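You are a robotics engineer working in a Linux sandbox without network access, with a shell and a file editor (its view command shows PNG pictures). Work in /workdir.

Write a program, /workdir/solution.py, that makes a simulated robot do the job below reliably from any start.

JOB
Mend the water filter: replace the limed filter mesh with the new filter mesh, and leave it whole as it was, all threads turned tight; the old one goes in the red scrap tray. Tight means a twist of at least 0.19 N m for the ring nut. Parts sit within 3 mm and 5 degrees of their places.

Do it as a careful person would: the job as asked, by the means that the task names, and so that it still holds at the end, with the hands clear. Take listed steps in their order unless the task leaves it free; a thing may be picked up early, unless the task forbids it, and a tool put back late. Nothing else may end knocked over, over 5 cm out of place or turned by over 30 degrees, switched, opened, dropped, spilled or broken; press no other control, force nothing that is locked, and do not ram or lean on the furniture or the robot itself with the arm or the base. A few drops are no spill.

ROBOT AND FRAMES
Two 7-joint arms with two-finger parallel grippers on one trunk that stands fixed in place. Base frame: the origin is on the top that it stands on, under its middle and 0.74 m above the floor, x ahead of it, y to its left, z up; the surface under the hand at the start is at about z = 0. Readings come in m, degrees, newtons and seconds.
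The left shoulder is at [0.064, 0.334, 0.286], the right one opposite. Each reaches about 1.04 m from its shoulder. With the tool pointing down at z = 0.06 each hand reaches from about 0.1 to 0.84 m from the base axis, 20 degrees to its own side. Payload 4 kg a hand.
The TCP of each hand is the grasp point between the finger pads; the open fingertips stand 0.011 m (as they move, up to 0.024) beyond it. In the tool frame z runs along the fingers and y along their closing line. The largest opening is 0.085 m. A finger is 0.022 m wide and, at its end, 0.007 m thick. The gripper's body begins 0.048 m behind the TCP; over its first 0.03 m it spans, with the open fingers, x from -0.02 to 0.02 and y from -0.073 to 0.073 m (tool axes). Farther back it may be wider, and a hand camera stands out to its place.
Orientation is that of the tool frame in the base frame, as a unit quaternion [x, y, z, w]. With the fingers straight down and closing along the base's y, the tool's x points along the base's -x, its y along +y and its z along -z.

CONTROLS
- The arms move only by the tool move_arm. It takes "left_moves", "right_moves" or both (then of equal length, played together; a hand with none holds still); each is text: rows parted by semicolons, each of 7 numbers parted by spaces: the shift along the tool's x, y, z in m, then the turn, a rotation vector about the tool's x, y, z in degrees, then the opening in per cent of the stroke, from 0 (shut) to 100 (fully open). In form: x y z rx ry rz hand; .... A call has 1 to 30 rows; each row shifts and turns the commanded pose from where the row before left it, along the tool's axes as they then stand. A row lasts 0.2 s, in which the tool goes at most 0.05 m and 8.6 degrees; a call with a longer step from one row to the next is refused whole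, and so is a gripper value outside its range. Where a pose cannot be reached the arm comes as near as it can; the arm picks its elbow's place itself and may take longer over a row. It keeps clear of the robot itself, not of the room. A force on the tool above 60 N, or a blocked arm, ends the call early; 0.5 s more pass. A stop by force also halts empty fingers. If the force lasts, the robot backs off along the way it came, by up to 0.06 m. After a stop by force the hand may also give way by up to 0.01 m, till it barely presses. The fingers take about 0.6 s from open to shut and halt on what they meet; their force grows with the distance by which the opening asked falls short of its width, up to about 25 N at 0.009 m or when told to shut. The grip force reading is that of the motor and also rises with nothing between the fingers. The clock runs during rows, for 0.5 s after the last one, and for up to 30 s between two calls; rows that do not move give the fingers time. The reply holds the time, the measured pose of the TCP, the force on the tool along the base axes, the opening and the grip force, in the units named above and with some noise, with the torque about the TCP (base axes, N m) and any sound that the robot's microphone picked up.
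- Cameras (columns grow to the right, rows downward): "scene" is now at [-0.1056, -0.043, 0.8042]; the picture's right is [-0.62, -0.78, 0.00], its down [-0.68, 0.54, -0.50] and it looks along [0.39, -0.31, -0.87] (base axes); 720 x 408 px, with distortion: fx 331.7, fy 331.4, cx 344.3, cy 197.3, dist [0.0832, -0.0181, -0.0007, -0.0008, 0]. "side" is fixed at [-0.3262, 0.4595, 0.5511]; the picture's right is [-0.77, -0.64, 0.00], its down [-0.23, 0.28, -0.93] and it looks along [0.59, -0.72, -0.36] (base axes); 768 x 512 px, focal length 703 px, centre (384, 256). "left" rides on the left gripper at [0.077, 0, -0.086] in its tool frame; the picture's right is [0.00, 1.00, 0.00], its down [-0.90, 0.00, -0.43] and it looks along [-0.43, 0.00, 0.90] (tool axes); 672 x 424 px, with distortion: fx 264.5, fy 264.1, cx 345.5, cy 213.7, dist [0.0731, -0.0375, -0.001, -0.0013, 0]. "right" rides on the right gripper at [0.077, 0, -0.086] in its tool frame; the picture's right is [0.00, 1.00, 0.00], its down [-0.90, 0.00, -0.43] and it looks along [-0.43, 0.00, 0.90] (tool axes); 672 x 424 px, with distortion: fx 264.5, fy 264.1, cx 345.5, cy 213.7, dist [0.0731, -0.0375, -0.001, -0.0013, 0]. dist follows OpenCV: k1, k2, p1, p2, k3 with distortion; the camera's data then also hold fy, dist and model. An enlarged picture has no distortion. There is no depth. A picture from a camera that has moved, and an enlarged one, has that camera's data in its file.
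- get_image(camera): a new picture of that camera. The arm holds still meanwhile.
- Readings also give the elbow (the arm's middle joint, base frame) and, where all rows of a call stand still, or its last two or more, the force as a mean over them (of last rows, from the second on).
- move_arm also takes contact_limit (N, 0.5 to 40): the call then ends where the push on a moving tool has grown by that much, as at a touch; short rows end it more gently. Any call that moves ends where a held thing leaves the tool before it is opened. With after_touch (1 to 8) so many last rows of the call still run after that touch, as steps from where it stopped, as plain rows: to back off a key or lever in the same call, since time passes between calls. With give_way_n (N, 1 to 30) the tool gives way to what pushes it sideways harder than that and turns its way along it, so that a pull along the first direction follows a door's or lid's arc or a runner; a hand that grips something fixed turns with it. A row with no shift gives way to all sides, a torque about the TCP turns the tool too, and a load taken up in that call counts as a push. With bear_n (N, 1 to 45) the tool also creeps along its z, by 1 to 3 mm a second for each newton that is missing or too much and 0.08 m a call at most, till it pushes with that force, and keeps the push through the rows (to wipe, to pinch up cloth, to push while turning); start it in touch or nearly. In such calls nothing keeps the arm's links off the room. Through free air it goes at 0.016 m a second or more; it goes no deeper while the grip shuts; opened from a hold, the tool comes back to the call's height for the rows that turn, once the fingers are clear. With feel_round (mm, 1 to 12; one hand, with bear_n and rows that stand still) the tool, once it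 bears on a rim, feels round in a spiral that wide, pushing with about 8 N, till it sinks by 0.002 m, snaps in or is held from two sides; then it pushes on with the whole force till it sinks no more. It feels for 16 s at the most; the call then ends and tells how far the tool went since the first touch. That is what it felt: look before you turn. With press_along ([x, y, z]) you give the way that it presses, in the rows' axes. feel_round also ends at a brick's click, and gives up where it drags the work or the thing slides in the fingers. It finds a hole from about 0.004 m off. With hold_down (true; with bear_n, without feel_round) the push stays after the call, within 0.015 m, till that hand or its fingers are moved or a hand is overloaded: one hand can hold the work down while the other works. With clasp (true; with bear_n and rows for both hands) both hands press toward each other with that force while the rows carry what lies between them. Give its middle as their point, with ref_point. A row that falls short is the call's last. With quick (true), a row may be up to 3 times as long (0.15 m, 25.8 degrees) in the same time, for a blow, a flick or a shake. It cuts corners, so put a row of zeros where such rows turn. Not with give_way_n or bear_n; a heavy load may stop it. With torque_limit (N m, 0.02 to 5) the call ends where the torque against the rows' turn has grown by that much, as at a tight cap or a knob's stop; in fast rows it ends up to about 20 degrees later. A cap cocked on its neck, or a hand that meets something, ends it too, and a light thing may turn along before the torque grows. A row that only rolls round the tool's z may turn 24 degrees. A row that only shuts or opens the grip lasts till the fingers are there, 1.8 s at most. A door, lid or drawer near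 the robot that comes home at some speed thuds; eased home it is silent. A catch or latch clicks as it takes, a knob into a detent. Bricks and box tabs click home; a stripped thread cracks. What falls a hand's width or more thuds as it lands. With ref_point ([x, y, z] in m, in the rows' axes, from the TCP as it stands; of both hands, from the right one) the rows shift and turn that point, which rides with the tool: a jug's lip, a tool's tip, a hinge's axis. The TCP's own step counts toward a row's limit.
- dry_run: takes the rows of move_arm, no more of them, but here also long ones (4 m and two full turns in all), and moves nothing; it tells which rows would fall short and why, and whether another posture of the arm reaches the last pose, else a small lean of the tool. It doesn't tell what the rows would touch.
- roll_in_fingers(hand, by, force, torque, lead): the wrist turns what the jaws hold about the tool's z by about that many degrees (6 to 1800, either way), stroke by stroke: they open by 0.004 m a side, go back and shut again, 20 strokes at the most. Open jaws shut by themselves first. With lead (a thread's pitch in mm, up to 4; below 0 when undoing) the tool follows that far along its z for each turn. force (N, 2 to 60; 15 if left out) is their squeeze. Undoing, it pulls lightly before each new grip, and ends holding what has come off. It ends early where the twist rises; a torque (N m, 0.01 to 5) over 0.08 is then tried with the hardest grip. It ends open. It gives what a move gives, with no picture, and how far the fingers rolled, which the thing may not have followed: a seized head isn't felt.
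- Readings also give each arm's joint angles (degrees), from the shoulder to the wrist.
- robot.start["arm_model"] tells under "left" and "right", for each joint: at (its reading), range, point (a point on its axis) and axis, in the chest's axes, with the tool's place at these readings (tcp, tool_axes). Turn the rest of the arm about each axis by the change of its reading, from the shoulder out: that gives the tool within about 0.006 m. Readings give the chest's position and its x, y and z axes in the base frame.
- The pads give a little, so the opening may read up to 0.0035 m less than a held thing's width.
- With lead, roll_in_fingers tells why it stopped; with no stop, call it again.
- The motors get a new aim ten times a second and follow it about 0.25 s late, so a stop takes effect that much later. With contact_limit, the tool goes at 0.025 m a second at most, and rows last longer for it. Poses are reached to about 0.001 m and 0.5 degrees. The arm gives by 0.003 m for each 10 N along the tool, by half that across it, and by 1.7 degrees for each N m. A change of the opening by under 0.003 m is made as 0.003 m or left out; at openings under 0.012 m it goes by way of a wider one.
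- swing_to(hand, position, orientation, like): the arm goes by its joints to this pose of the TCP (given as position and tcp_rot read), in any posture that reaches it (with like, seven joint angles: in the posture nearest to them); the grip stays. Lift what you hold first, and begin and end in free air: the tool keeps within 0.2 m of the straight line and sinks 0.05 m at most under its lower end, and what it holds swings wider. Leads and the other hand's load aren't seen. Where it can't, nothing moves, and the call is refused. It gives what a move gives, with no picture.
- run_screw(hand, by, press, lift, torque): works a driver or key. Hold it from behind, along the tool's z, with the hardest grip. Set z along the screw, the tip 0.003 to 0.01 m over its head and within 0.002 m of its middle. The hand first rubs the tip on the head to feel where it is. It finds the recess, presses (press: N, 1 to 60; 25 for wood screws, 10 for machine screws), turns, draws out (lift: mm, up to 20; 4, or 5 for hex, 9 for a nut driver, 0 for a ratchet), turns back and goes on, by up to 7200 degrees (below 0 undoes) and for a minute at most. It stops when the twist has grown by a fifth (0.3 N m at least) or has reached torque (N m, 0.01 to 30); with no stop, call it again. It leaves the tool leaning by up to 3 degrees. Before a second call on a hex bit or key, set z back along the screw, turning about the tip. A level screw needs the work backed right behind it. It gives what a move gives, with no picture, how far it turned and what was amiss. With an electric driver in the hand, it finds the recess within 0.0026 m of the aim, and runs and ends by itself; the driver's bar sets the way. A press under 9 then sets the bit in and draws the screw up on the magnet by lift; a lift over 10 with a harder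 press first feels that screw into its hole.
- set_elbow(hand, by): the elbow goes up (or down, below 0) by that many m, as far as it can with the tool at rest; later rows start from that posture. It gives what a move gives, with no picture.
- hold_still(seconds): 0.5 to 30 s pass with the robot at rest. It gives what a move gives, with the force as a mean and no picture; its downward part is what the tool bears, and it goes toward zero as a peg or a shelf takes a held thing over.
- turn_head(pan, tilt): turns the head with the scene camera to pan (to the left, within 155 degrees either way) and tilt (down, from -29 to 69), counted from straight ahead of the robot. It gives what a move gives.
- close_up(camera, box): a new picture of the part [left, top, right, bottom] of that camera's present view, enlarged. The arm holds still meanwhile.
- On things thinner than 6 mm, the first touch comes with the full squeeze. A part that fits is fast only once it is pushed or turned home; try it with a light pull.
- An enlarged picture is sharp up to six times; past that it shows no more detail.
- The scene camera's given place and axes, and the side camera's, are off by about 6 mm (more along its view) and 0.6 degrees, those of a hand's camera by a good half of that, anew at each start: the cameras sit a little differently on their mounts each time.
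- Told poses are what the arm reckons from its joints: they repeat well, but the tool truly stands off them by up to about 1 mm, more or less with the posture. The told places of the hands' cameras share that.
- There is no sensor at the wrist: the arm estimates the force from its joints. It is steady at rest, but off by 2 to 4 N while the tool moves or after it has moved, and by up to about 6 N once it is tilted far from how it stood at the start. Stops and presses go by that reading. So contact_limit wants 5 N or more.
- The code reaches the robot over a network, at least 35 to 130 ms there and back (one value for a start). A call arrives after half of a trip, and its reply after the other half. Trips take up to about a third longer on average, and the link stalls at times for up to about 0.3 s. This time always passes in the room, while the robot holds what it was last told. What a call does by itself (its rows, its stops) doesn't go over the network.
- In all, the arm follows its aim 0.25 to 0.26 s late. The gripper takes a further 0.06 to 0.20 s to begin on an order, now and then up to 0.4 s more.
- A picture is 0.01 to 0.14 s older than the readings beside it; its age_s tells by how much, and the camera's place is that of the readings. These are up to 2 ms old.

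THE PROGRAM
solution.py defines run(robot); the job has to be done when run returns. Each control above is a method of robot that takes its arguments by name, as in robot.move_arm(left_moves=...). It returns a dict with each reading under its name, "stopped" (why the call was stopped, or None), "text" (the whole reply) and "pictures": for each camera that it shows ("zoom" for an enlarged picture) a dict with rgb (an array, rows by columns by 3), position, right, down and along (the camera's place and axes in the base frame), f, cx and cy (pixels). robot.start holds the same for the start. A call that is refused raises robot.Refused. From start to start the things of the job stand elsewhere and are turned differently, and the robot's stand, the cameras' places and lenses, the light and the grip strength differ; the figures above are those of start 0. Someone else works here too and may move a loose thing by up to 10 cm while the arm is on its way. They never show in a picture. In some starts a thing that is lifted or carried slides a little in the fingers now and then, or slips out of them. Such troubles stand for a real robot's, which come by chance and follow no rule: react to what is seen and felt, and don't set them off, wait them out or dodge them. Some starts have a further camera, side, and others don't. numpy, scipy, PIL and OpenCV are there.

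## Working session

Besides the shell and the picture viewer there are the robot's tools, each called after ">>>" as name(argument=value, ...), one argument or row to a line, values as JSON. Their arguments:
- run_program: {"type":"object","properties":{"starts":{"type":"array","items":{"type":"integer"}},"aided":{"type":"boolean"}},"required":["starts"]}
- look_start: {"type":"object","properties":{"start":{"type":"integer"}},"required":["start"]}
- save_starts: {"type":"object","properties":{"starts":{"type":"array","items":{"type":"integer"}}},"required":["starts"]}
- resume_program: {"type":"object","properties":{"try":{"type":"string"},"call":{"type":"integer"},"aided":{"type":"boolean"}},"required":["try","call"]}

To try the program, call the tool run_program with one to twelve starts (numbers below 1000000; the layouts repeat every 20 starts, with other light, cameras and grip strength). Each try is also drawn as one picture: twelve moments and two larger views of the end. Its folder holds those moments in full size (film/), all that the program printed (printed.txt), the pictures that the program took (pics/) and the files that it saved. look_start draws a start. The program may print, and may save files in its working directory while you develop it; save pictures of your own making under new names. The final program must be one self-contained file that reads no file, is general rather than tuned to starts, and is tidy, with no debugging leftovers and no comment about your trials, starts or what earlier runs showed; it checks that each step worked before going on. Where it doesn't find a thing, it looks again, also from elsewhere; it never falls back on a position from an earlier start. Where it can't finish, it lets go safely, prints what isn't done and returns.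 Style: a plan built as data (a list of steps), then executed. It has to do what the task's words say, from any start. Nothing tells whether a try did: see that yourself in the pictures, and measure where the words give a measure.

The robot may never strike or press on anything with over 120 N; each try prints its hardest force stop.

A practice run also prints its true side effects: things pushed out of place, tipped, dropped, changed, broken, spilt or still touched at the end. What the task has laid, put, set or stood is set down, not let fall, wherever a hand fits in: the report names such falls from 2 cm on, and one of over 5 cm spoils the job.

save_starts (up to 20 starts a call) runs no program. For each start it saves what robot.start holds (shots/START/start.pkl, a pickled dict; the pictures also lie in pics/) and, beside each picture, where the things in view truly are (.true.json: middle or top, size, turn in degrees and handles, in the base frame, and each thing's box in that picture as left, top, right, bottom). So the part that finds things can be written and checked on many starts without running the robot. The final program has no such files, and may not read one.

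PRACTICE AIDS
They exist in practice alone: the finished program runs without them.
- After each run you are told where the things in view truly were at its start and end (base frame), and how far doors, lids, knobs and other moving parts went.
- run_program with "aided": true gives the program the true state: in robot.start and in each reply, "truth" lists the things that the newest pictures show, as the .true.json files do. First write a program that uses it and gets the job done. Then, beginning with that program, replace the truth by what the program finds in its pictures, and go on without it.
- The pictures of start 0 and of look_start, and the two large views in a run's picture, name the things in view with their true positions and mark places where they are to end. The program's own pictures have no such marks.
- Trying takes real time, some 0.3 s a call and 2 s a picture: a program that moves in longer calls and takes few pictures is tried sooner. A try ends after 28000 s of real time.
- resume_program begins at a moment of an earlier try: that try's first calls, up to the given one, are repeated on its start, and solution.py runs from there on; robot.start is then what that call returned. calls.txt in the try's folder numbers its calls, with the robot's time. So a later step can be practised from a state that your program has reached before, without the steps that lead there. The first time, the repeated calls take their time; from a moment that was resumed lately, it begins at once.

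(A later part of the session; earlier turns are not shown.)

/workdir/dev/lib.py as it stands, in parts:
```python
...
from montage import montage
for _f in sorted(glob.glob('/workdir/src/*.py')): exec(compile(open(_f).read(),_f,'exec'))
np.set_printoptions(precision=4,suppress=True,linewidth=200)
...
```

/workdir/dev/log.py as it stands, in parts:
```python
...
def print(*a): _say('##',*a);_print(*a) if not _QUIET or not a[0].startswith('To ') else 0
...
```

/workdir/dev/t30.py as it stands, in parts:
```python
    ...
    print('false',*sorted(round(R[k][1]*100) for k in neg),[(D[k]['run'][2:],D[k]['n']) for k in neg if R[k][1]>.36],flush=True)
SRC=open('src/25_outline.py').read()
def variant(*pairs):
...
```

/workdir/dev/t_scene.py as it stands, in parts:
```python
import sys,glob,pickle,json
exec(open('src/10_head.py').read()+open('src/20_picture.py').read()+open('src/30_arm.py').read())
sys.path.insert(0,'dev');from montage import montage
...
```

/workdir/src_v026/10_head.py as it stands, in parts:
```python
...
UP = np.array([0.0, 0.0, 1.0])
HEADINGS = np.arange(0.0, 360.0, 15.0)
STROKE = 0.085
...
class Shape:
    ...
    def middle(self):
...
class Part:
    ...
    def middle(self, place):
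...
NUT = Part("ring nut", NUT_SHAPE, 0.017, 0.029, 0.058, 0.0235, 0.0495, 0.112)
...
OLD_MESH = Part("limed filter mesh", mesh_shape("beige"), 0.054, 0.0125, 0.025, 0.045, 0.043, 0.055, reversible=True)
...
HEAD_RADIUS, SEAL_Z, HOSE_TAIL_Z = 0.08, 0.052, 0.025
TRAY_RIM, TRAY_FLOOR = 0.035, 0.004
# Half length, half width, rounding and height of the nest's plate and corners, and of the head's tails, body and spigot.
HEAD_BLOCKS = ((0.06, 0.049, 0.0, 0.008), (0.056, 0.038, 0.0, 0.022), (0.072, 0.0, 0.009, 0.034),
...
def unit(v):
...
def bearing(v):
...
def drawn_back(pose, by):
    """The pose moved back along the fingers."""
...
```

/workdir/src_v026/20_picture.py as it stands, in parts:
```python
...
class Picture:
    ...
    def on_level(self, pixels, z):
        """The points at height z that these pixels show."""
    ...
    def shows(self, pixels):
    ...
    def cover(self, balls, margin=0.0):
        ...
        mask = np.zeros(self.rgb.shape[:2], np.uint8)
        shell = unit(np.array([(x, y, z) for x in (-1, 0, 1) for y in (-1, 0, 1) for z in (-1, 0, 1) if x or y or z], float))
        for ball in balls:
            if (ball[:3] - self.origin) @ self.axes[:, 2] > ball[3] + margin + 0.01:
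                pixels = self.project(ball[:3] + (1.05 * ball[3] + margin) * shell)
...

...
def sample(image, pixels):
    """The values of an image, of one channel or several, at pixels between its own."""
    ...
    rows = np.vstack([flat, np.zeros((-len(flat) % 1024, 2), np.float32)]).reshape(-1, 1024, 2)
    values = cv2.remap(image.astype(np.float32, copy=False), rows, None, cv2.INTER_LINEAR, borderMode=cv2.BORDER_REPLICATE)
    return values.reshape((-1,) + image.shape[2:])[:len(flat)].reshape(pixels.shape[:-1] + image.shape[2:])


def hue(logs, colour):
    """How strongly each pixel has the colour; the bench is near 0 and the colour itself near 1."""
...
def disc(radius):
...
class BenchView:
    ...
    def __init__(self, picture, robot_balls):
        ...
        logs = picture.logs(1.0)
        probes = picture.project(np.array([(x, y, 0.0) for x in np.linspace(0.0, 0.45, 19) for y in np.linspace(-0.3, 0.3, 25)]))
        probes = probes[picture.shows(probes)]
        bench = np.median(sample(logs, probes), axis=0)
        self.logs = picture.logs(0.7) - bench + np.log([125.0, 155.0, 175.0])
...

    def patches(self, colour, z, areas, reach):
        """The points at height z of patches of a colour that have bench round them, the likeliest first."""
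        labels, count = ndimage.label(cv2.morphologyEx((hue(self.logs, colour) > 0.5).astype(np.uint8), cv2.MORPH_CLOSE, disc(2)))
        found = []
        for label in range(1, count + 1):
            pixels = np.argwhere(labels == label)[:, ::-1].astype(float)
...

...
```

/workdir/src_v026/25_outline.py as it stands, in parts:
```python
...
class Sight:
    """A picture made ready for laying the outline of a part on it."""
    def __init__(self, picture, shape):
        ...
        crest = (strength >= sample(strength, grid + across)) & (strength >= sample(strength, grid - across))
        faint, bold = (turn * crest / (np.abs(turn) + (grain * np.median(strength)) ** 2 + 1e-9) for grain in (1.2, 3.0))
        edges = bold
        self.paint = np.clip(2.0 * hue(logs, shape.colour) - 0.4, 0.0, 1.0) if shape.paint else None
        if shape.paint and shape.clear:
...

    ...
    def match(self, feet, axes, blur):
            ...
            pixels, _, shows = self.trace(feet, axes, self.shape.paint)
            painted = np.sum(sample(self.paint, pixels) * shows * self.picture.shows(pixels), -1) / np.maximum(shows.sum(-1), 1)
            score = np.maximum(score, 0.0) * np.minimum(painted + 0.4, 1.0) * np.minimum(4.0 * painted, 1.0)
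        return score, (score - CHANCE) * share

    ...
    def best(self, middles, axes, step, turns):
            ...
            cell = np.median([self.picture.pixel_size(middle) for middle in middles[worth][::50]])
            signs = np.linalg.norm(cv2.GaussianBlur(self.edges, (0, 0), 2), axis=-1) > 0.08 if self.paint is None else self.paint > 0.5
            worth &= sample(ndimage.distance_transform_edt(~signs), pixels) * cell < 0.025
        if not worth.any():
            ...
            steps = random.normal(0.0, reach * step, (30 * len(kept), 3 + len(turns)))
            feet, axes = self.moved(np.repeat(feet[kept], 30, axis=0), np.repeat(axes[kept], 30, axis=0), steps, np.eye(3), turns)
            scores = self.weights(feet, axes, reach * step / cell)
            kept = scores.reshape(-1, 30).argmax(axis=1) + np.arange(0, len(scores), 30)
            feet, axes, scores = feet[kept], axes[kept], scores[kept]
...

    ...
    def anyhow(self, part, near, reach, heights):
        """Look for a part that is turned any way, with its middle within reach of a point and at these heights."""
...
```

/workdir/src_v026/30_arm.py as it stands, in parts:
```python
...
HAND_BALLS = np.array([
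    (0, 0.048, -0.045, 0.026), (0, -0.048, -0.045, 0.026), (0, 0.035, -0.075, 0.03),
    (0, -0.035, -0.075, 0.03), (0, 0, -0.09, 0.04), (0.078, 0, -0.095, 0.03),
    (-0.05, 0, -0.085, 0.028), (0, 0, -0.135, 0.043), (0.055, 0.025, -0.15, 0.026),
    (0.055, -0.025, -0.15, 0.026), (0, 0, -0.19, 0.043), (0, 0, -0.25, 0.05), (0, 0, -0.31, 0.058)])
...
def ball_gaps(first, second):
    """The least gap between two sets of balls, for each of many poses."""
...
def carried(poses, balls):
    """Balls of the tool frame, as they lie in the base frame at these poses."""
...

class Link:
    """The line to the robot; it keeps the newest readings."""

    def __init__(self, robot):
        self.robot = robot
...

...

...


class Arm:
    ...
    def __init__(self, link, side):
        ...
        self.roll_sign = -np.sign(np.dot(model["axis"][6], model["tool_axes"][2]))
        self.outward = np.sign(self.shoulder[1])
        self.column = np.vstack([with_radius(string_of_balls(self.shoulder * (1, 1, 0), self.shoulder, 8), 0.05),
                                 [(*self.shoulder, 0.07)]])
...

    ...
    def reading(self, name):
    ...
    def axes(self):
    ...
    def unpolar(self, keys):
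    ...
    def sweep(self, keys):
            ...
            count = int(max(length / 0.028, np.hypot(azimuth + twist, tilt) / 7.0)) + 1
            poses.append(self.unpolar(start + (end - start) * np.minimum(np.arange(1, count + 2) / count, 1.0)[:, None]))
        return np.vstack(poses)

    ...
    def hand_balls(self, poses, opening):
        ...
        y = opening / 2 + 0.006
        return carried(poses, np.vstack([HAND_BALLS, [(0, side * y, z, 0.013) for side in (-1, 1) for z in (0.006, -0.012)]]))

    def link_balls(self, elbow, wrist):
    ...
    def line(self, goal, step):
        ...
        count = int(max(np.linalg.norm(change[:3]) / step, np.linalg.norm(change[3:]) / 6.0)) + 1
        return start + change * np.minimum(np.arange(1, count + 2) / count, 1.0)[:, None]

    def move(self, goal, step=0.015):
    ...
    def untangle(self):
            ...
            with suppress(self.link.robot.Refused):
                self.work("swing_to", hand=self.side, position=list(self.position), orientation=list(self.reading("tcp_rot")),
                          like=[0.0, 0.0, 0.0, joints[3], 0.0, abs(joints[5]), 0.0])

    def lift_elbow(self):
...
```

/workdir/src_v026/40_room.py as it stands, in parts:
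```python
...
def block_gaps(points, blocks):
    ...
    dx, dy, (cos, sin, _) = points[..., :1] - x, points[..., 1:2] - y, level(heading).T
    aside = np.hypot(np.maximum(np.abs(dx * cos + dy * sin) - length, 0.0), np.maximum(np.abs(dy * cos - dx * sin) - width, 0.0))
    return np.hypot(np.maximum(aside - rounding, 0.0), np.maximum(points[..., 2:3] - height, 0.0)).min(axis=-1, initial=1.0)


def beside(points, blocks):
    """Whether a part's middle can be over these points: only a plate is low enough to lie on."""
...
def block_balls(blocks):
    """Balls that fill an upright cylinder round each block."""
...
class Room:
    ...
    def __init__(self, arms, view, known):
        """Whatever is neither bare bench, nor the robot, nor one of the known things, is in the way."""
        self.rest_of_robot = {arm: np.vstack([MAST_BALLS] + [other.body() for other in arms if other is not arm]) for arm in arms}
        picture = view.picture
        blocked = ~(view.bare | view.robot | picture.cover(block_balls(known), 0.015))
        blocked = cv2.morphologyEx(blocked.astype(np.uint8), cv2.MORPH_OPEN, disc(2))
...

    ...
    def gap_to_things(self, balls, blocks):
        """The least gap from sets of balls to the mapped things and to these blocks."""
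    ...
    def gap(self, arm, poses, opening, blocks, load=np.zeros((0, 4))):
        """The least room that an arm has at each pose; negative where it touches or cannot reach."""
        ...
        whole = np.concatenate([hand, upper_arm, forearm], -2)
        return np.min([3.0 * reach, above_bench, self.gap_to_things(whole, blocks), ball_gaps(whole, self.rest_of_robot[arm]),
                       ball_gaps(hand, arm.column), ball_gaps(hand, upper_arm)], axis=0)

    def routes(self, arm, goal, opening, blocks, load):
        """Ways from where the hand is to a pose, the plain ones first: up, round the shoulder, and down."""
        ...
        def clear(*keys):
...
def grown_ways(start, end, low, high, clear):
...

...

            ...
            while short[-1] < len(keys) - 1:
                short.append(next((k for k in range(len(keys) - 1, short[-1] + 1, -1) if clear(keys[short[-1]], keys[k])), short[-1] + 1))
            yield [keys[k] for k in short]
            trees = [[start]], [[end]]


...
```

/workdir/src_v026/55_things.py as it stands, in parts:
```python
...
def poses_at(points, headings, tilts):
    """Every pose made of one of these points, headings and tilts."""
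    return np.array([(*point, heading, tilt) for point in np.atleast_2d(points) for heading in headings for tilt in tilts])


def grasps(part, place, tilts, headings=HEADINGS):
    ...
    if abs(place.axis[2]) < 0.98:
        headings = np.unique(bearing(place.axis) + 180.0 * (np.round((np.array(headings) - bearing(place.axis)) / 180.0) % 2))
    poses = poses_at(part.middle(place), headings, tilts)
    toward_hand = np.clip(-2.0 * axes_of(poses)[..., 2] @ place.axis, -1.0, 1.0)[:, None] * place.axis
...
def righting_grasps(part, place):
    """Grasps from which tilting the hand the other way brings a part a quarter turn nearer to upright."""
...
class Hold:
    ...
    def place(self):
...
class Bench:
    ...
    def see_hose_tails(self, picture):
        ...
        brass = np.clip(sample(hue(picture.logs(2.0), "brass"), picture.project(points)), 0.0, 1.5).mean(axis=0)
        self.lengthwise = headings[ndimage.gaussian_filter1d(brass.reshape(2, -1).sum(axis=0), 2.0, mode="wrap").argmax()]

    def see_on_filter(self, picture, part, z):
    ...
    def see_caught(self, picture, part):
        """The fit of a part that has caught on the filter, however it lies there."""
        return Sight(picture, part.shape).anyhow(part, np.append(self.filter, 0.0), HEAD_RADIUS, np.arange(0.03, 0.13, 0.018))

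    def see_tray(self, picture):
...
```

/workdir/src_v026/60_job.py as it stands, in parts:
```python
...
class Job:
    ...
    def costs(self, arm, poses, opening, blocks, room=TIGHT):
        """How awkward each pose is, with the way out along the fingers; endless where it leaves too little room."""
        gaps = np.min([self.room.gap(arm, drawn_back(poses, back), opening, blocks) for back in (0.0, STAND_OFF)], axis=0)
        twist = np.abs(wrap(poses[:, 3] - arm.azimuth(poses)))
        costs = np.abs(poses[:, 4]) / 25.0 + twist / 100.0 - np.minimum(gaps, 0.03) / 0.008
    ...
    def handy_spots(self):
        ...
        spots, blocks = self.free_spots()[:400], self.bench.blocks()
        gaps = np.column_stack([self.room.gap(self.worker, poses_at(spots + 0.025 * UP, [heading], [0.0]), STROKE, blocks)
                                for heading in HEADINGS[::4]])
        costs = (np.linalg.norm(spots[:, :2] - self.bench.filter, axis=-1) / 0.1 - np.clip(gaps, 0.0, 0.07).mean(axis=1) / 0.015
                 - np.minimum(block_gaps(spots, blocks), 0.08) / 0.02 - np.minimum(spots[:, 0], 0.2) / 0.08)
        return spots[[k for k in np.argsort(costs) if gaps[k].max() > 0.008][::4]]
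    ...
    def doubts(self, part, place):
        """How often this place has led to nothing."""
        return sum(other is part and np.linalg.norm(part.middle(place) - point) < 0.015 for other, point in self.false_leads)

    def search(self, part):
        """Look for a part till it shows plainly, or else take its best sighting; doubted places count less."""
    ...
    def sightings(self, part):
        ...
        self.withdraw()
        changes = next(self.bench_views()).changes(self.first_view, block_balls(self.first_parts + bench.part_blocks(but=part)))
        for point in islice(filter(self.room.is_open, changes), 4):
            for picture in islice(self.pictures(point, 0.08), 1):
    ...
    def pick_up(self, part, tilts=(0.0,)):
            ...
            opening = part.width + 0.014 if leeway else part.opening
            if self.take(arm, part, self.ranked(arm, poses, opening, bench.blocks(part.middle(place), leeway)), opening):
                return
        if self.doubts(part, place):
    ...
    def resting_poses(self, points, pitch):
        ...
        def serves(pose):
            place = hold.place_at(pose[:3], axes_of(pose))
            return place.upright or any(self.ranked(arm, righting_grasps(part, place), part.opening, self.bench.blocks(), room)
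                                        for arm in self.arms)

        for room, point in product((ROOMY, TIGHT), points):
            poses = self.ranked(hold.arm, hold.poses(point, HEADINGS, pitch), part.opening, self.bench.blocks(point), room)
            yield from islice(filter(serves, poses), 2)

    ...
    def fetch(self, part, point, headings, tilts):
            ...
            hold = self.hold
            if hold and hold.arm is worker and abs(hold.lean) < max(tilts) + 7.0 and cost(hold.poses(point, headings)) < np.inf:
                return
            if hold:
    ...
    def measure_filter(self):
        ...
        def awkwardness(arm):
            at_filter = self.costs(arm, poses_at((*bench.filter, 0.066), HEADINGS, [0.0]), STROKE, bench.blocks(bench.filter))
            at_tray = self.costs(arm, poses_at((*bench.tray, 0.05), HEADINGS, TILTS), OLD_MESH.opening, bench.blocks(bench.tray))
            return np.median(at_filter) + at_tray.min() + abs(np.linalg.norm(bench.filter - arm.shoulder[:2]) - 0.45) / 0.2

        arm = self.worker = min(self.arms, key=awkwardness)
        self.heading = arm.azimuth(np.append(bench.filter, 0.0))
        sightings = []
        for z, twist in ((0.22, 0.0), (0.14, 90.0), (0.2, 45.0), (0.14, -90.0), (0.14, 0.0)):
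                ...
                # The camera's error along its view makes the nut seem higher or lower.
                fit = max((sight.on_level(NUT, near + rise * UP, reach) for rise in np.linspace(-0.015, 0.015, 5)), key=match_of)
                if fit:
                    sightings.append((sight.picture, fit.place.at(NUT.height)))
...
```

```bash
cd /workdir && cat dev/ed.py && cat > /tmp/tidy.py <<'EOF'
import re, ast, glob
def sub(f, a, b):
    s = open(f).read()
    assert s.count(a) == 1, (f, a, s.count(a))
    open(f, "w").write(s.replace(a, b))
def whole():
    return "".join(open(f).read() for f in sorted(glob.glob("src/*.py")))
sub("src/30_arm.py", "        self.outward = np.sign(self.shoulder[1])\n", "")
before = ast.dump(ast.parse(whole()))

f = "src/10_head.py"
sub(f, "# Half length, half width, rounding and height of the nest's plate and corners, and of the head's tails, body and spigot.",
       "# Half length, half width, rounding and height: the nest's plate and corners, the head's tails, body and spigot.")
f = "src/20_picture.py"
sub(f, """        shell = unit(np.array([(x, y, z) for x in (-1, 0, 1) for y in (-1, 0, 1) for z in (-1, 0, 1) if x or y or z], float))
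""", """        shell = unit(np.array([(x, y, z) for x in (-1, 0, 1) for y in (-1, 0, 1) for z in (-1, 0, 1)
                               if x or y or z], float))
""")
sub(f, """    values = cv2.remap(image.astype(np.float32, copy=False), rows, None, cv2.INTER_LINEAR, borderMode=cv2.BORDER_REPLICATE)
""", """    values = cv2.remap(image.astype(np.float32, copy=False), rows, None, cv2.INTER_LINEAR,
                       borderMode=cv2.BORDER_REPLICATE)
""")
sub(f, """np.array([(x, y, 0.0) for x in np.linspace(0.0, 0.45, 19) for y in np.linspace(-0.3, 0.3, 25)]))
""", """np.array([(x, y, 0.0) for x in np.linspace(0.0, 0.45, 19)
                                           for y in np.linspace(-0.3, 0.3, 25)]))
""")
sub(f, """cv2.morphologyEx((hue(self.logs, colour) > 0.5).astype(np.uint8), cv2.MORPH_CLOSE, disc(2)))
""", """cv2.morphologyEx((hue(self.logs, colour) > 0.5).astype(np.uint8),
                                                       cv2.MORPH_CLOSE, disc(2)))
""")
f = "src/25_outline.py"
sub(f, """ + 1e-9) for grain in (1.2, 3.0))
""", """ + 1e-9)
                       for grain in (1.2, 3.0))
""")
sub(f, """            painted = np.sum(sample(self.paint, pixels) * shows * self.picture.shows(pixels), -1) / np.maximum(shows.sum(-1), 1)
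""", """            painted = (np.sum(sample(self.paint, pixels) * shows * self.picture.shows(pixels), -1)
                       / np.maximum(shows.sum(-1), 1))
""")
sub(f, """            signs = np.linalg.norm(cv2.GaussianBlur(self.edges, (0, 0), 2), axis=-1) > 0.08 if self.paint is None else self.paint > 0.5
""", """            signs = (np.linalg.norm(cv2.GaussianBlur(self.edges, (0, 0), 2), axis=-1) > 0.08 if self.paint is None
                     else self.paint > 0.5)
""")
sub(f, """np.repeat(axes[kept], 30, axis=0), steps, np.eye(3), turns)
""", """np.repeat(axes[kept], 30, axis=0),
                                    steps, np.eye(3), turns)
""")
f = "src/30_arm.py"
sub(f, """            poses.append(self.unpolar(start + (end - start) * np.minimum(np.arange(1, count + 2) / count, 1.0)[:, None]))
""", """            poses.append(self.unpolar(start + (end - start) * progress(count)))
""")
sub(f, """        return start + change * np.minimum(np.arange(1, count + 2) / count, 1.0)[:, None]
""", """        return start + change * progress(count)
""")
sub(f, """

class Link:
""", """

def progress(count):
    \"\"\"The shares of a way that is gone in so many rows, with one more row to come to rest.\"\"\"
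    return np.minimum(np.arange(1, count + 2) / count, 1.0)[:, None]


class Link:
""")
sub(f, """        return carried(poses, np.vstack([HAND_BALLS, [(0, side * y, z, 0.013) for side in (-1, 1) for z in (0.006, -0.012)]]))
""", """        fingers = [(0, side * y, z, 0.013) for side in (-1, 1) for z in (0.006, -0.012)]
        return carried(poses, np.vstack([HAND_BALLS, fingers]))
""")
sub(f, """position=list(self.position), orientation=list(self.reading("tcp_rot")),
                          like=""", """position=list(self.position),
                          orientation=list(self.reading("tcp_rot")),
                          like=""")
f = "src/40_room.py"
sub(f, """    aside = np.hypot(np.maximum(np.abs(dx * cos + dy * sin) - length, 0.0), np.maximum(np.abs(dy * cos - dx * sin) - width, 0.0))
    return np.hypot(np.maximum(aside - rounding, 0.0), np.maximum(points[..., 2:3] - height, 0.0)).min(axis=-1, initial=1.0)
""", """    aside = np.hypot(np.maximum(np.abs(dx * cos + dy * sin) - length, 0.0),
                     np.maximum(np.abs(dy * cos - dx * sin) - width, 0.0))
    above = np.maximum(points[..., 2:3] - height, 0.0)
    return np.hypot(np.maximum(aside - rounding, 0.0), above).min(axis=-1, initial=1.0)
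""")
sub(f, """ for other in arms if other is not arm]) for arm in arms}
""", """ for other in arms if other is not arm])
                              for arm in arms}
""")
sub(f, """        return np.min([3.0 * reach, above_bench, self.gap_to_things(whole, blocks), ball_gaps(whole, self.rest_of_robot[arm]),
                       ball_gaps(hand, arm.column), ball_gaps(hand, upper_arm)], axis=0)
""", """        return np.min([3.0 * reach, above_bench, self.gap_to_things(whole, blocks),
                       ball_gaps(whole, self.rest_of_robot[arm]), ball_gaps(hand, arm.column),
                       ball_gaps(hand, upper_arm)], axis=0)
""")
sub(f, """                short.append(next((k for k in range(len(keys) - 1, short[-1] + 1, -1) if clear(keys[short[-1]], keys[k])), short[-1] + 1))
""", """                cuts = (k for k in range(len(keys) - 1, short[-1] + 1, -1) if clear(keys[short[-1]], keys[k]))
                short.append(next(cuts, short[-1] + 1))
""")
f = "src/55_things.py"
sub(f, """    return np.array([(*point, heading, tilt) for point in np.atleast_2d(points) for heading in headings for tilt in tilts])
""", """    return np.array([(*point, heading, tilt) for point, heading, tilt in product(np.atleast_2d(points), headings, tilts)])
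""".replace("for point, heading, tilt in product(", "\n                     for point, heading, tilt in product(").replace("tilt) \n", "tilt)\n"))
sub(f, """        headings = np.unique(bearing(place.axis) + 180.0 * (np.round((np.array(headings) - bearing(place.axis)) / 180.0) % 2))
""", """        lengthwise = bearing(place.axis)
        headings = np.unique(lengthwise + 180.0 * (np.round((np.array(headings) - lengthwise) / 180.0) % 2))
""")
sub(f, """        self.lengthwise = headings[ndimage.gaussian_filter1d(brass.reshape(2, -1).sum(axis=0), 2.0, mode="wrap").argmax()]
""", """        both_ends = brass.reshape(2, -1).sum(axis=0)
        self.lengthwise = headings[ndimage.gaussian_filter1d(both_ends, 2.0, mode="wrap").argmax()]
""")
sub(f, """        return Sight(picture, part.shape).anyhow(part, np.append(self.filter, 0.0), HEAD_RADIUS, np.arange(0.03, 0.13, 0.018))
""", """        heights = np.arange(0.03, 0.13, 0.018)
        return Sight(picture, part.shape).anyhow(part, np.append(self.filter, 0.0), HEAD_RADIUS, heights)
""")
f = "src/60_job.py"
sub(f, """        gaps = np.min([self.room.gap(arm, drawn_back(poses, back), opening, blocks) for back in (0.0, STAND_OFF)], axis=0)
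""", """        gaps = np.minimum(self.room.gap(arm, poses, opening, blocks),
                          self.room.gap(arm, drawn_back(poses, STAND_OFF), opening, blocks))
""")
sub(f, """        gaps = np.column_stack([self.room.gap(self.worker, poses_at(spots + 0.025 * UP, [heading], [0.0]), STROKE, blocks)
                                for heading in HEADINGS[::4]])
        costs = (np.linalg.norm(spots[:, :2] - self.bench.filter, axis=-1) / 0.1 - np.clip(gaps, 0.0, 0.07).mean(axis=1) / 0.015
""", """        from_above = [poses_at(spots + 0.025 * UP, [heading], [0.0]) for heading in HEADINGS[::4]]
        gaps = np.column_stack([self.room.gap(self.worker, poses, STROKE, blocks) for poses in from_above])
        costs = (np.linalg.norm(spots[:, :2] - self.bench.filter, axis=-1) / 0.1
                 - np.clip(gaps, 0.0, 0.07).mean(axis=1) / 0.015
""")
sub(f, """ < 0.015 for other, point in self.false_leads)
""", """ < 0.015
                   for other, point in self.false_leads)
""")
sub(f, """\"\"\"Fits of a part, and the match that settles it: where the bench has changed, on the filter, where it last was.\"\"\"""",
       """\"\"\"Fits of a part, each with the match that settles it: at changes on the bench, on the filter, where it was.\"\"\"""")
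sub(f, """        changes = next(self.bench_views()).changes(self.first_view, block_balls(self.first_parts + bench.part_blocks(but=part)))
""", """        known = block_balls(self.first_parts + bench.part_blocks(but=part))
        changes = next(self.bench_views()).changes(self.first_view, known)
""")
sub(f, """            if self.take(arm, part, self.ranked(arm, poses, opening, bench.blocks(part.middle(place), leeway)), opening):
""", """            poses = self.ranked(arm, poses, opening, bench.blocks(part.middle(place), leeway))
            if self.take(arm, part, poses, opening):
""")
sub(f, """            return place.upright or any(self.ranked(arm, righting_grasps(part, place), part.opening, self.bench.blocks(), room)
                                        for arm in self.arms)
""", """            return place.upright or any(
                self.ranked(arm, righting_grasps(part, place), part.opening, self.bench.blocks(), room)
                for arm in self.arms)
""")
sub(f, """            poses = self.ranked(hold.arm, hold.poses(point, HEADINGS, pitch), part.opening, self.bench.blocks(point), room)
""", """            poses = hold.poses(point, HEADINGS, pitch)
            poses = self.ranked(hold.arm, poses, part.opening, self.bench.blocks(point), room)
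""")
sub(f, """\"\"\"Bring the held part to a height over the first of these points that has a way; give point, heading and pitch.\"\"\"""",
       """\"\"\"Bring the held part to a height over the first point that has a way; give point, heading and pitch.\"\"\"""")
sub(f, """            if hold and hold.arm is worker and abs(hold.lean) < max(tilts) + 7.0 and cost(hold.poses(point, headings)) < np.inf:
""", """            if (hold and hold.arm is worker and abs(hold.lean) < max(tilts) + 7.0
                    and cost(hold.poses(point, headings)) < np.inf):
""")
sub(f, """            at_filter = self.costs(arm, poses_at((*bench.filter, 0.066), HEADINGS, [0.0]), STROKE, bench.blocks(bench.filter))
            at_tray = self.costs(arm, poses_at((*bench.tray, 0.05), HEADINGS, TILTS), OLD_MESH.opening, bench.blocks(bench.tray))
            return np.median(at_filter) + at_tray.min() + abs(np.linalg.norm(bench.filter - arm.shoulder[:2]) - 0.45) / 0.2
""", """            at_filter = self.costs(arm, poses_at((*bench.filter, 0.066), HEADINGS, [0.0]), STROKE,
                                   bench.blocks(bench.filter))
            at_tray = self.costs(arm, poses_at((*bench.tray, 0.05), HEADINGS, TILTS), OLD_MESH.opening,
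                                 bench.blocks(bench.tray))
            stretch = abs(np.linalg.norm(bench.filter - arm.shoulder[:2]) - 0.45)
            return np.median(at_filter) + at_tray.min() + stretch / 0.2
""")
sub(f, """                fit = max((sight.on_level(NUT, near + rise * UP, reach) for rise in np.linspace(-0.015, 0.015, 5)), key=match_of)
""", """                rises = np.linspace(-0.015, 0.015, 5)
                fit = max((sight.on_level(NUT, near + rise * UP, reach) for rise in rises), key=match_of)
""")
for k, f in enumerate(sorted(glob.glob("src/*.py"))):
    s = open(f).read().strip("\n") + "\n"
    open(f, "w").write(("\n\n" if k else "") + s)
ast.parse(whole())
EOF
rm -rf src_v027 && cp -r src src_v027 && python /tmp/tidy.py && awk 'length>120 {print FILENAME":"FNR": "length}' src/*.py; cat src/*.py > /tmp/new.py; cat src_v027/*.py > /tmp/old.py; python - <<'EOF'
import ast, difflib
a=ast.unparse(ast.parse(open('/tmp/old.py').read())).splitlines()
b=ast.unparse(ast.parse(open('/tmp/new.py').read())).splitlines()
print("\n".join(l for l in difflib.unified_diff(a,b,lineterm="",n=0) if not l.startswith("@@")))
EOF
python -m pyflakes /tmp/new.py 2>&1 | head; python -m pycodestyle --max-line-length=120 /tmp/new.py 2>&1 | head
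```

```text
def sub(f,a,b,n=1):
    f='/workdir/'+f;s=open(f).read();assert s.count(a)>=1,(f,a);open(f,'w').write(s.replace(a,b) if n==0 else s.replace(a,b,n))
--- 
+++ 
+def progress(count):
+    """The shares of a way that is gone in so many rows, with one more row to come to rest."""
+    return np.minimum(np.arange(1, count + 2) / count, 1.0)[:, None]
+
-        self.outward = np.sign(self.shoulder[1])
-            poses.append(self.unpolar(start + (end - start) * np.minimum(np.arange(1, count + 2) / count, 1.0)[:, None]))
+            poses.append(self.unpolar(start + (end - start) * progress(count)))
-        return carried(poses, np.vstack([HAND_BALLS, [(0, side * y, z, 0.013) for side in (-1, 1) for z in (0.006, -0.012)]]))
+        fingers = [(0, side * y, z, 0.013) for side in (-1, 1) for z in (0.006, -0.012)]
+        return carried(poses, np.vstack([HAND_BALLS, fingers]))
-        return start + change * np.minimum(np.arange(1, count + 2) / count, 1.0)[:, None]
+        return start + change * progress(count)
-    return np.hypot(np.maximum(aside - rounding, 0.0), np.maximum(points[..., 2:3] - height, 0.0)).min(axis=-1, initial=1.0)
+    above = np.maximum(points[..., 2:3] - height, 0.0)
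+    return np.hypot(np.maximum(aside - rounding, 0.0), above).min(axis=-1, initial=1.0)
-                short.append(next((k for k in range(len(keys) - 1, short[-1] + 1, -1) if clear(keys[short[-1]], keys[k])), short[-1] + 1))
+                cuts = (k for k in range(len(keys) - 1, short[-1] + 1, -1) if clear(keys[short[-1]], keys[k]))
+                short.append(next(cuts, short[-1] + 1))
-    return np.array([(*point, heading, tilt) for point in np.atleast_2d(points) for heading in headings for tilt in tilts])
+    return np.array([(*point, heading, tilt) for point, heading, tilt in product(np.atleast_2d(points), headings, tilts)])
-        headings = np.unique(bearing(place.axis) + 180.0 * (np.round((np.array(headings) - bearing(place.axis)) / 180.0) % 2))
+        lengthwise = bearing(place.axis)
+        headings = np.unique(lengthwise + 180.0 * (np.round((np.array(headings) - lengthwise) / 180.0) % 2))
-        self.lengthwise = headings[ndimage.gaussian_filter1d(brass.reshape(2, -1).sum(axis=0), 2.0, mode='wrap').argmax()]
+        both_ends = brass.reshape(2, -1).sum(axis=0)
+        self.lengthwise = headings[ndimage.gaussian_filter1d(both_ends, 2.0, mode='wrap').argmax()]
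-        return Sight(picture, part.shape).anyhow(part, np.append(self.filter, 0.0), HEAD_RADIUS, np.arange(0.03, 0.13, 0.018))
+        heights = np.arange(0.03, 0.13, 0.018)
+        return Sight(picture, part.shape).anyhow(part, np.append(self.filter, 0.0), HEAD_RADIUS, heights)
-        gaps = np.min([self.room.gap(arm, drawn_back(poses, back), opening, blocks) for back in (0.0, STAND_OFF)], axis=0)
+        gaps = np.minimum(self.room.gap(arm, poses, opening, blocks), self.room.gap(arm, drawn_back(poses, STAND_OFF), opening, blocks))
-        gaps = np.column_stack([self.room.gap(self.worker, poses_at(spots + 0.025 * UP, [heading], [0.0]), STROKE, blocks) for heading in HEADINGS[::4]])
+        from_above = [poses_at(spots + 0.025 * UP, [heading], [0.0]) for heading in HEADINGS[::4]]
+        gaps = np.column_stack([self.room.gap(self.worker, poses, STROKE, blocks) for poses in from_above])
-        """Fits of a part, and the match that settles it: where the bench has changed, on the filter, where it last was."""
+        """Fits of a part, each with the match that settles it: at changes on the bench, on the filter, where it was."""
-        changes = next(self.bench_views()).changes(self.first_view, block_balls(self.first_parts + bench.part_blocks(but=part)))
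+        known = block_balls(self.first_parts + bench.part_blocks(but=part))
+        changes = next(self.bench_views()).changes(self.first_view, known)
-            if self.take(arm, part, self.ranked(arm, poses, opening, bench.blocks(part.middle(place), leeway)), opening):
+            poses = self.ranked(arm, poses, opening, bench.blocks(part.middle(place), leeway))
+            if self.take(arm, part, poses, opening):
-            poses = self.ranked(hold.arm, hold.poses(point, HEADINGS, pitch), part.opening, self.bench.blocks(point), room)
+            poses = hold.poses(point, HEADINGS, pitch)
+            poses = self.ranked(hold.arm, poses, part.opening, self.bench.blocks(point), room)
-        """Bring the held part to a height over the first of these points that has a way; give point, heading and pitch."""
+        """Bring the held part to a height over the first point that has a way; give point, heading and pitch."""
-            return np.median(at_filter) + at_tray.min() + abs(np.linalg.norm(bench.filter - arm.shoulder[:2]) - 0.45) / 0.2
+            stretch = abs(np.linalg.norm(bench.filter - arm.shoulder[:2]) - 0.45)
+            return np.median(at_filter) + at_tray.min() + stretch / 0.2
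-                fit = max((sight.on_level(NUT, near + rise * UP, reach) for rise in np.linspace(-0.015, 0.015, 5)), key=match_of)
+                rises = np.linspace(-0.015, 0.015, 5)
+                fit = max((sight.on_level(NUT, near + rise * UP, reach) for rise in rises), key=match_of)
python3.13: No module named pyflakes
python3.13: No module named pycodestyle
```

```bash
cd /workdir && cat src/*.py > solution.py && rm -rf src_v028 && cp -r src src_v028 && python -c "import solution" && grep -n -i -e truth -e "open(" -e pickle -e "import os" solution.py; wc solution.py
```

```text
840:    def is_open(self, point):
1320:            if fit and self.room.is_open(part.middle(fit.place)):
 1761  9898 87400 solution.py
```

>>> run_program(
  starts=[100,101,102,103,104,105,106,107,108,109],
)

```text
start 100: the program ran to its end; ended at 704 s after 298 calls; force stops 0; side effects: none; picture: runs/028_start100/film.png
truly, at the start (base frame, m): new filter mesh middle [0.35, -0.174, 0.027], turned -91.0 degrees; filter bowl middle [0.215, -0.2, 0.079], turned -90.0 degrees; ring nut middle [0.215, -0.2, 0.052], turned -90.0 degrees; limed filter mesh middle [0.215, -0.2, 0.07], turned -90.0 degrees; red scrap tray top [0.23, -0.39, 0.004], turned -90.0 degrees; leaflet middle [0.501, 0.066, 0.133], turned -84.0 degrees; scrap tray middle [0.23, -0.39, 0.018], turned -90.0 degrees; filter head middle [0.215, -0.2, 0.032], turned -90.0 degrees
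truly, at the end (base frame, m): new filter mesh middle [0.215, -0.2, 0.07], turned 34.0 degrees; filter bowl middle [0.215, -0.2, 0.079], turned -86.0 degrees; ring nut middle [0.215, -0.2, 0.052], turned 149.0 degrees; limed filter mesh middle [0.229, -0.388, 0.031], turned -90.0 degrees; red scrap tray top [0.23, -0.39, 0.004], turned -90.0 degrees; leaflet middle [0.501, 0.066, 0.133], turned -84.0 degrees; scrap tray middle [0.23, -0.39, 0.018], turned -90.0 degrees; flange nut middle [0.615, 0.417, 0.009], turned -93.0 degrees; filter head middle [0.215, -0.2, 0.032], turned -90.0 degrees; flange nut middle [0.616, 0.464, 0.009], turned -87.0 degrees; parts bin middle [0.665, 0.44, 0.035], turned -91.0 degrees; flange nut middle [0.666, 0.463, 0.009], turned -93.0 degrees
To fit the new mesh: the new filter mesh slipped out of the fingers; going on from there.
To fit the new mesh: the new filter mesh slipped out of the fingers; going on from there.
To fit the new mesh: the new filter mesh slipped out of the fingers; going on from there.
To fit the bowl: the filter bowl slipped out of the fingers; going on from there.
The filter is mended.

start 101: the program ran to its end; ended at 476 s after 177 calls; force stops 0; side effects: none; picture: runs/028_start101/film.png
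truly, at the start (base frame, m): new filter mesh middle [0.243, 0.177, 0.027], turned -146.0 degrees; filter bowl middle [0.215, -0.1, 0.079], turned -90.0 degrees; ring nut middle [0.215, -0.1, 0.052], turned -90.0 degrees; limed filter mesh middle [0.215, -0.1, 0.07], turned -90.0 degrees; red scrap tray top [0.23, -0.29, 0.004], turned -90.0 degrees; leaflet middle [0.576, 0.14, 0.133], turned -108.0 degrees; scrap tray middle [0.23, -0.29, 0.018], turned -90.0 degrees; filter head middle [0.215, -0.1, 0.032], turned -90.0 degrees
truly, at the end (base frame, m): new filter mesh middle [0.215, -0.1, 0.07], turned -79.0 degrees; filter bowl middle [0.215, -0.1, 0.079], turned -90.0 degrees; ring nut middle [0.215, -0.1, 0.052], turned 151.0 degrees; limed filter mesh middle [0.225, -0.283, 0.031], turned -45.0 degrees; red scrap tray top [0.23, -0.29, 0.004], turned -90.0 degrees; leaflet middle [0.576, 0.14, 0.133], turned -108.0 degrees; scrap tray middle [0.23, -0.29, 0.018], turned -90.0 degrees
To fit the new mesh: the new filter mesh is not quite where it was thought to be; going on from there.
The filter is mended.

start 102: the program ran to its end; ended at 457 s after 175 calls; force stops 0; side effects: none; picture: runs/028_start102/film.png
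truly, at the start (base frame, m): new filter mesh middle [0.292, 0.05, 0.027], turned -5.0 degrees; filter bowl middle [0.215, -0.2, 0.079], turned -90.0 degrees; ring nut middle [0.215, -0.2, 0.052], turned -90.0 degrees; limed filter mesh middle [0.215, -0.2, 0.07], turned -90.0 degrees; red scrap tray top [0.23, -0.39, 0.004], turned -90.0 degrees; leaflet middle [0.598, 0.04, 0.133], turned -95.0 degrees; filter head middle [0.215, -0.2, 0.032], turned -90.0 degrees; scrap tray middle [0.23, -0.39, 0.018], turned -90.0 degrees
truly, at the end (base frame, m): new filter mesh middle [0.215, -0.2, 0.07], turned -52.0 degrees; filter bowl middle [0.215, -0.2, 0.079], turned -92.0 degrees; ring nut middle [0.215, -0.2, 0.052], turned 148.0 degrees; limed filter mesh middle [0.231, -0.387, 0.031], turned -99.0 degrees; red scrap tray top [0.23, -0.39, 0.004], turned -90.0 degrees; scrap tray middle [0.23, -0.39, 0.018], turned -90.0 degrees; flange nut middle [0.615, 0.417, 0.009], turned -93.0 degrees; filter head middle [0.215, -0.2, 0.032], turned -90.0 degrees; flange nut middle [0.616, 0.464, 0.009], turned -87.0 degrees; leaflet middle [0.598, 0.04, 0.133], turned -95.0 degrees; parts bin middle [0.665, 0.44, 0.035], turned -91.0 degrees
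To put the limed mesh in the scrap tray: the scrap tray is not quite where it was thought to be; going on from there.
The filter is mended.

start 103: the program ran to its end; ended at 474 s after 178 calls; force stops 0; side effects: none; picture: runs/028_start103/film.png
truly, at the start (base frame, m): new filter mesh middle [0.304, 0.323, 0.027], turned -108.0 degrees; filter bowl middle [0.215, -0.15, 0.079], turned -90.0 degrees; ring nut middle [0.215, -0.15, 0.052], turned -90.0 degrees; limed filter mesh middle [0.215, -0.15, 0.07], turned -90.0 degrees; red scrap tray top [0.23, -0.34, 0.004], turned -90.0 degrees; scrap tray middle [0.23, -0.34, 0.018], turned -90.0 degrees; leaflet middle [0.626, 0.132, 0.133], turned -94.0 degrees; filter head middle [0.215, -0.15, 0.032], turned -90.0 degrees
truly, at the end (base frame, m): new filter mesh middle [0.215, -0.15, 0.07], turned 88.0 degrees; filter bowl middle [0.215, -0.15, 0.079], turned -93.0 degrees; ring nut middle [0.215, -0.15, 0.052], turned 151.0 degrees; limed filter mesh middle [0.223, -0.342, 0.031], turned -47.0 degrees; red scrap tray top [0.23, -0.34, 0.004], turned -90.0 degrees; leaflet middle [0.626, 0.132, 0.133], turned -94.0 degrees; scrap tray middle [0.23, -0.34, 0.018], turned -90.0 degrees; filter head middle [0.215, -0.15, 0.032], turned -90.0 degrees
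The filter is mended.

start 104: the program ran to its end; ended at 489 s after 183 calls; force stops 0; side effects: none; picture: runs/028_start104/film.png
truly, at the start (base frame, m): new filter mesh middle [0.095, -0.095, 0.027], turned -156.0 degrees; filter bowl middle [0.165, -0.2, 0.079], turned -90.0 degrees; ring nut middle [0.165, -0.2, 0.052], turned -90.0 degrees; limed filter mesh middle [0.165, -0.2, 0.07], turned -90.0 degrees; red scrap tray top [0.18, -0.39, 0.004], turned -90.0 degrees; leaflet middle [0.51, 0.026, 0.133], turned -101.0 degrees; scrap tray middle [0.18, -0.39, 0.018], turned -90.0 degrees; filter head middle [0.165, -0.2, 0.032], turned -90.0 degrees
truly, at the end (base frame, m): new filter mesh middle [0.165, -0.2, 0.07], turned -39.0 degrees; filter bowl middle [0.165, -0.2, 0.079], turned -89.0 degrees; ring nut middle [0.165, -0.2, 0.052], turned -164.0 degrees; limed filter mesh middle [0.185, -0.388, 0.031], turned -149.0 degrees; red scrap tray top [0.18, -0.39, 0.004], turned -90.0 degrees; flange nut middle [0.565, 0.417, 0.009], turned -93.0 degrees; flange nut middle [0.565, 0.465, 0.009], turned -87.0 degrees; parts bin middle [0.615, 0.44, 0.035], turned -91.0 degrees; leaflet middle [0.51, 0.026, 0.133], turned -101.0 degrees; flange nut middle [0.615, 0.464, 0.009], turned -93.0 degrees; scrap tray middle [0.18, -0.39, 0.018], turned -90.0 degrees; filter head middle [0.165, -0.2, 0.032], turned -89.0 degrees; hex bolt middle [0.568, 0.549, 0.01], turned -83.0 degrees
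To fit the new mesh: the new filter mesh is not quite where it was thought to be; going on from there.
The filter is mended.

start 105: the program ran to its end; ended at 501 s after 196 calls; force stops 0; side effects: none; picture: runs/028_start105/film.png
truly, at the start (base frame, m): new filter mesh middle [0.195, 0.149, 0.027], turned 26.0 degrees; filter bowl middle [0.215, -0.1, 0.079], turned -90.0 degrees; ring nut middle [0.215, -0.1, 0.052], turned -90.0 degrees; limed filter mesh middle [0.215, -0.1, 0.07], turned -90.0 degrees; red scrap tray top [0.23, -0.29, 0.004], turned -90.0 degrees; leaflet middle [0.47, 0.112, 0.133], turned -86.0 degrees; scrap tray middle [0.23, -0.29, 0.018], turned -90.0 degrees; filter head middle [0.215, -0.1, 0.032], turned -90.0 degrees
truly, at the end (base frame, m): new filter mesh middle [0.215, -0.1, 0.07], turned -91.0 degrees; filter bowl middle [0.215, -0.1, 0.079], turned 91.0 degrees; ring nut middle [0.215, -0.1, 0.052], turned 152.0 degrees; limed filter mesh middle [0.225, -0.293, 0.031], turned -45.0 degrees; red scrap tray top [0.23, -0.29, 0.004], turned -90.0 degrees; leaflet middle [0.47, 0.112, 0.133], turned -86.0 degrees; scrap tray middle [0.23, -0.29, 0.018], turned -90.0 degrees
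To fit the bowl: the filter bowl was not where it should be; going on from there.
The filter is mended.

start 106: the program ran to its end; ended at 450 s after 170 calls; force stops 0; side effects: none; picture: runs/028_start106/film.png
truly, at the start (base frame, m): new filter mesh middle [0.272, 0.135, 0.027], turned -127.0 degrees; filter bowl middle [0.215, -0.25, 0.079], turned -90.0 degrees; ring nut middle [0.215, -0.25, 0.052], turned -90.0 degrees; limed filter mesh middle [0.215, -0.25, 0.07], turned -90.0 degrees; red scrap tray top [0.23, -0.44, 0.004], turned -90.0 degrees; leaflet middle [0.559, 0.092, 0.133], turned -102.0 degrees; scrap tray middle [0.23, -0.44, 0.018], turned -90.0 degrees; filter head middle [0.215, -0.25, 0.032], turned -90.0 degrees
truly, at the end (base frame, m): new filter mesh middle [0.215, -0.25, 0.07], turned -159.0 degrees; filter bowl middle [0.215, -0.25, 0.079], turned -89.0 degrees; ring nut middle [0.215, -0.25, 0.052], turned 151.0 degrees; limed filter mesh middle [0.225, -0.438, 0.031], turned -104.0 degrees; red scrap tray top [0.23, -0.44, 0.004], turned -90.0 degrees; leaflet middle [0.559, 0.092, 0.133], turned -102.0 degrees; filter head middle [0.215, -0.25, 0.032], turned -89.0 degrees; flange nut middle [0.615, 0.367, 0.009], turned -93.0 degrees; scrap tray middle [0.23, -0.44, 0.018], turned -90.0 degrees; parts bin middle [0.665, 0.39, 0.035], turned -91.0 degrees; flange nut middle [0.665, 0.366, 0.009], turned -84.0 degrees; flange nut middle [0.665, 0.414, 0.009], turned -93.0 degrees; hex bolt middle [0.618, 0.499, 0.01], turned -83.0 degrees
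The filter is mended.

start 107: the program ran to its end; ended at 464 s after 177 calls; force stops 0; side effects: none; picture: runs/028_start107/film.png
truly, at the start (base frame, m): new filter mesh middle [0.111, -0.073, 0.027], turned -113.0 degrees; filter bowl middle [0.215, -0.15, 0.079], turned -90.0 degrees; ring nut middle [0.215, -0.15, 0.052], turned -90.0 degrees; limed filter mesh middle [0.215, -0.15, 0.07], turned -90.0 degrees; red scrap tray top [0.23, -0.34, 0.004], turned -90.0 degrees; leaflet middle [0.647, 0.124, 0.133], turned -81.0 degrees; filter head middle [0.215, -0.15, 0.032], turned -90.0 degrees; scrap tray middle [0.23, -0.34, 0.018], turned -90.0 degrees
truly, at the end (base frame, m): new filter mesh middle [0.215, -0.15, 0.07], turned -112.0 degrees; filter bowl middle [0.215, -0.15, 0.079], turned -90.0 degrees; ring nut middle [0.215, -0.15, 0.052], turned 150.0 degrees; limed filter mesh middle [0.229, -0.336, 0.031], turned -74.0 degrees; red scrap tray top [0.23, -0.34, 0.004], turned -90.0 degrees; scrap tray middle [0.23, -0.34, 0.018], turned -90.0 degrees; leaflet middle [0.647, 0.124, 0.133], turned -81.0 degrees; flange nut middle [0.615, 0.467, 0.009], turned -93.0 degrees; filter head middle [0.215, -0.15, 0.032], turned -90.0 degrees; flange nut middle [0.616, 0.514, 0.009], turned -87.0 degrees
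To put the limed mesh in the scrap tray: the scrap tray is not quite where it was thought to be; going on from there.
To fit the new mesh: the new filter mesh is not quite where it was thought to be; going on from there.
The filter is mended.

start 108: the program ran to its end; ended at 527 s after 221 calls; force stops 0; side effects: none; picture: runs/028_start108/film.png
truly, at the start (base frame, m): new filter mesh middle [0.056, 0.108, 0.027], turned 95.0 degrees; filter bowl middle [0.165, -0.1, 0.079], turned -90.0 degrees; ring nut middle [0.165, -0.1, 0.052], turned -90.0 degrees; limed filter mesh middle [0.165, -0.1, 0.07], turned -90.0 degrees; red scrap tray top [0.18, -0.29, 0.004], turned -90.0 degrees; leaflet middle [0.477, 0.083, 0.133], turned -72.0 degrees; scrap tray middle [0.18, -0.29, 0.018], turned -90.0 degrees
truly, at the end (base frame, m): new filter mesh middle [0.165, -0.1, 0.07], turned 43.0 degrees; filter bowl middle [0.165, -0.1, 0.079], turned -90.0 degrees; ring nut middle [0.165, -0.1, 0.052], turned -179.0 degrees; limed filter mesh middle [0.176, -0.295, 0.031], turned -125.0 degrees; red scrap tray top [0.18, -0.29, 0.004], turned -90.0 degrees; leaflet middle [0.477, 0.083, 0.133], turned -72.0 degrees; scrap tray middle [0.18, -0.29, 0.018], turned -90.0 degrees; parts bin middle [0.615, 0.54, 0.035], turned -91.0 degrees
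To put the limed mesh in the scrap tray: the limed filter mesh slipped out of the fingers; going on from there.
To put the ring nut on: the fingers did not get the ring nut; going on from there.
To put the ring nut on: the ring nut was not where it should be; going on from there.
The filter is mended.

start 109: the program ran to its end; ended at 442 s after 165 calls; force stops 0; side effects: none; picture: runs/028_start109/film.png
truly, at the start (base frame, m): new filter mesh middle [0.262, 0.029, 0.027], turned 56.0 degrees; filter bowl middle [0.215, -0.2, 0.079], turned -90.0 degrees; ring nut middle [0.215, -0.2, 0.052], turned -90.0 degrees; limed filter mesh middle [0.215, -0.2, 0.07], turned -90.0 degrees; red scrap tray top [0.23, -0.39, 0.004], turned -90.0 degrees; leaflet middle [0.637, 0.1, 0.133], turned -104.0 degrees; scrap tray middle [0.23, -0.39, 0.018], turned -90.0 degrees; filter head middle [0.215, -0.2, 0.032], turned -90.0 degrees
truly, at the end (base frame, m): new filter mesh middle [0.215, -0.2, 0.07], turned 42.0 degrees; filter bowl middle [0.215, -0.2, 0.079], turned -90.0 degrees; ring nut middle [0.215, -0.2, 0.052], turned 152.0 degrees; limed filter mesh middle [0.233, -0.39, 0.031], turned -89.0 degrees; red scrap tray top [0.23, -0.39, 0.004], turned -90.0 degrees; scrap tray middle [0.23, -0.39, 0.018], turned -90.0 degrees; filter head middle [0.215, -0.2, 0.032], turned -90.0 degrees; leaflet middle [0.637, 0.1, 0.133], turned -104.0 degrees; parts bin middle [0.665, 0.44, 0.035], turned -91.0 degrees; flange nut middle [0.666, 0.463, 0.009], turned -93.0 degrees
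The filter is mended.
```

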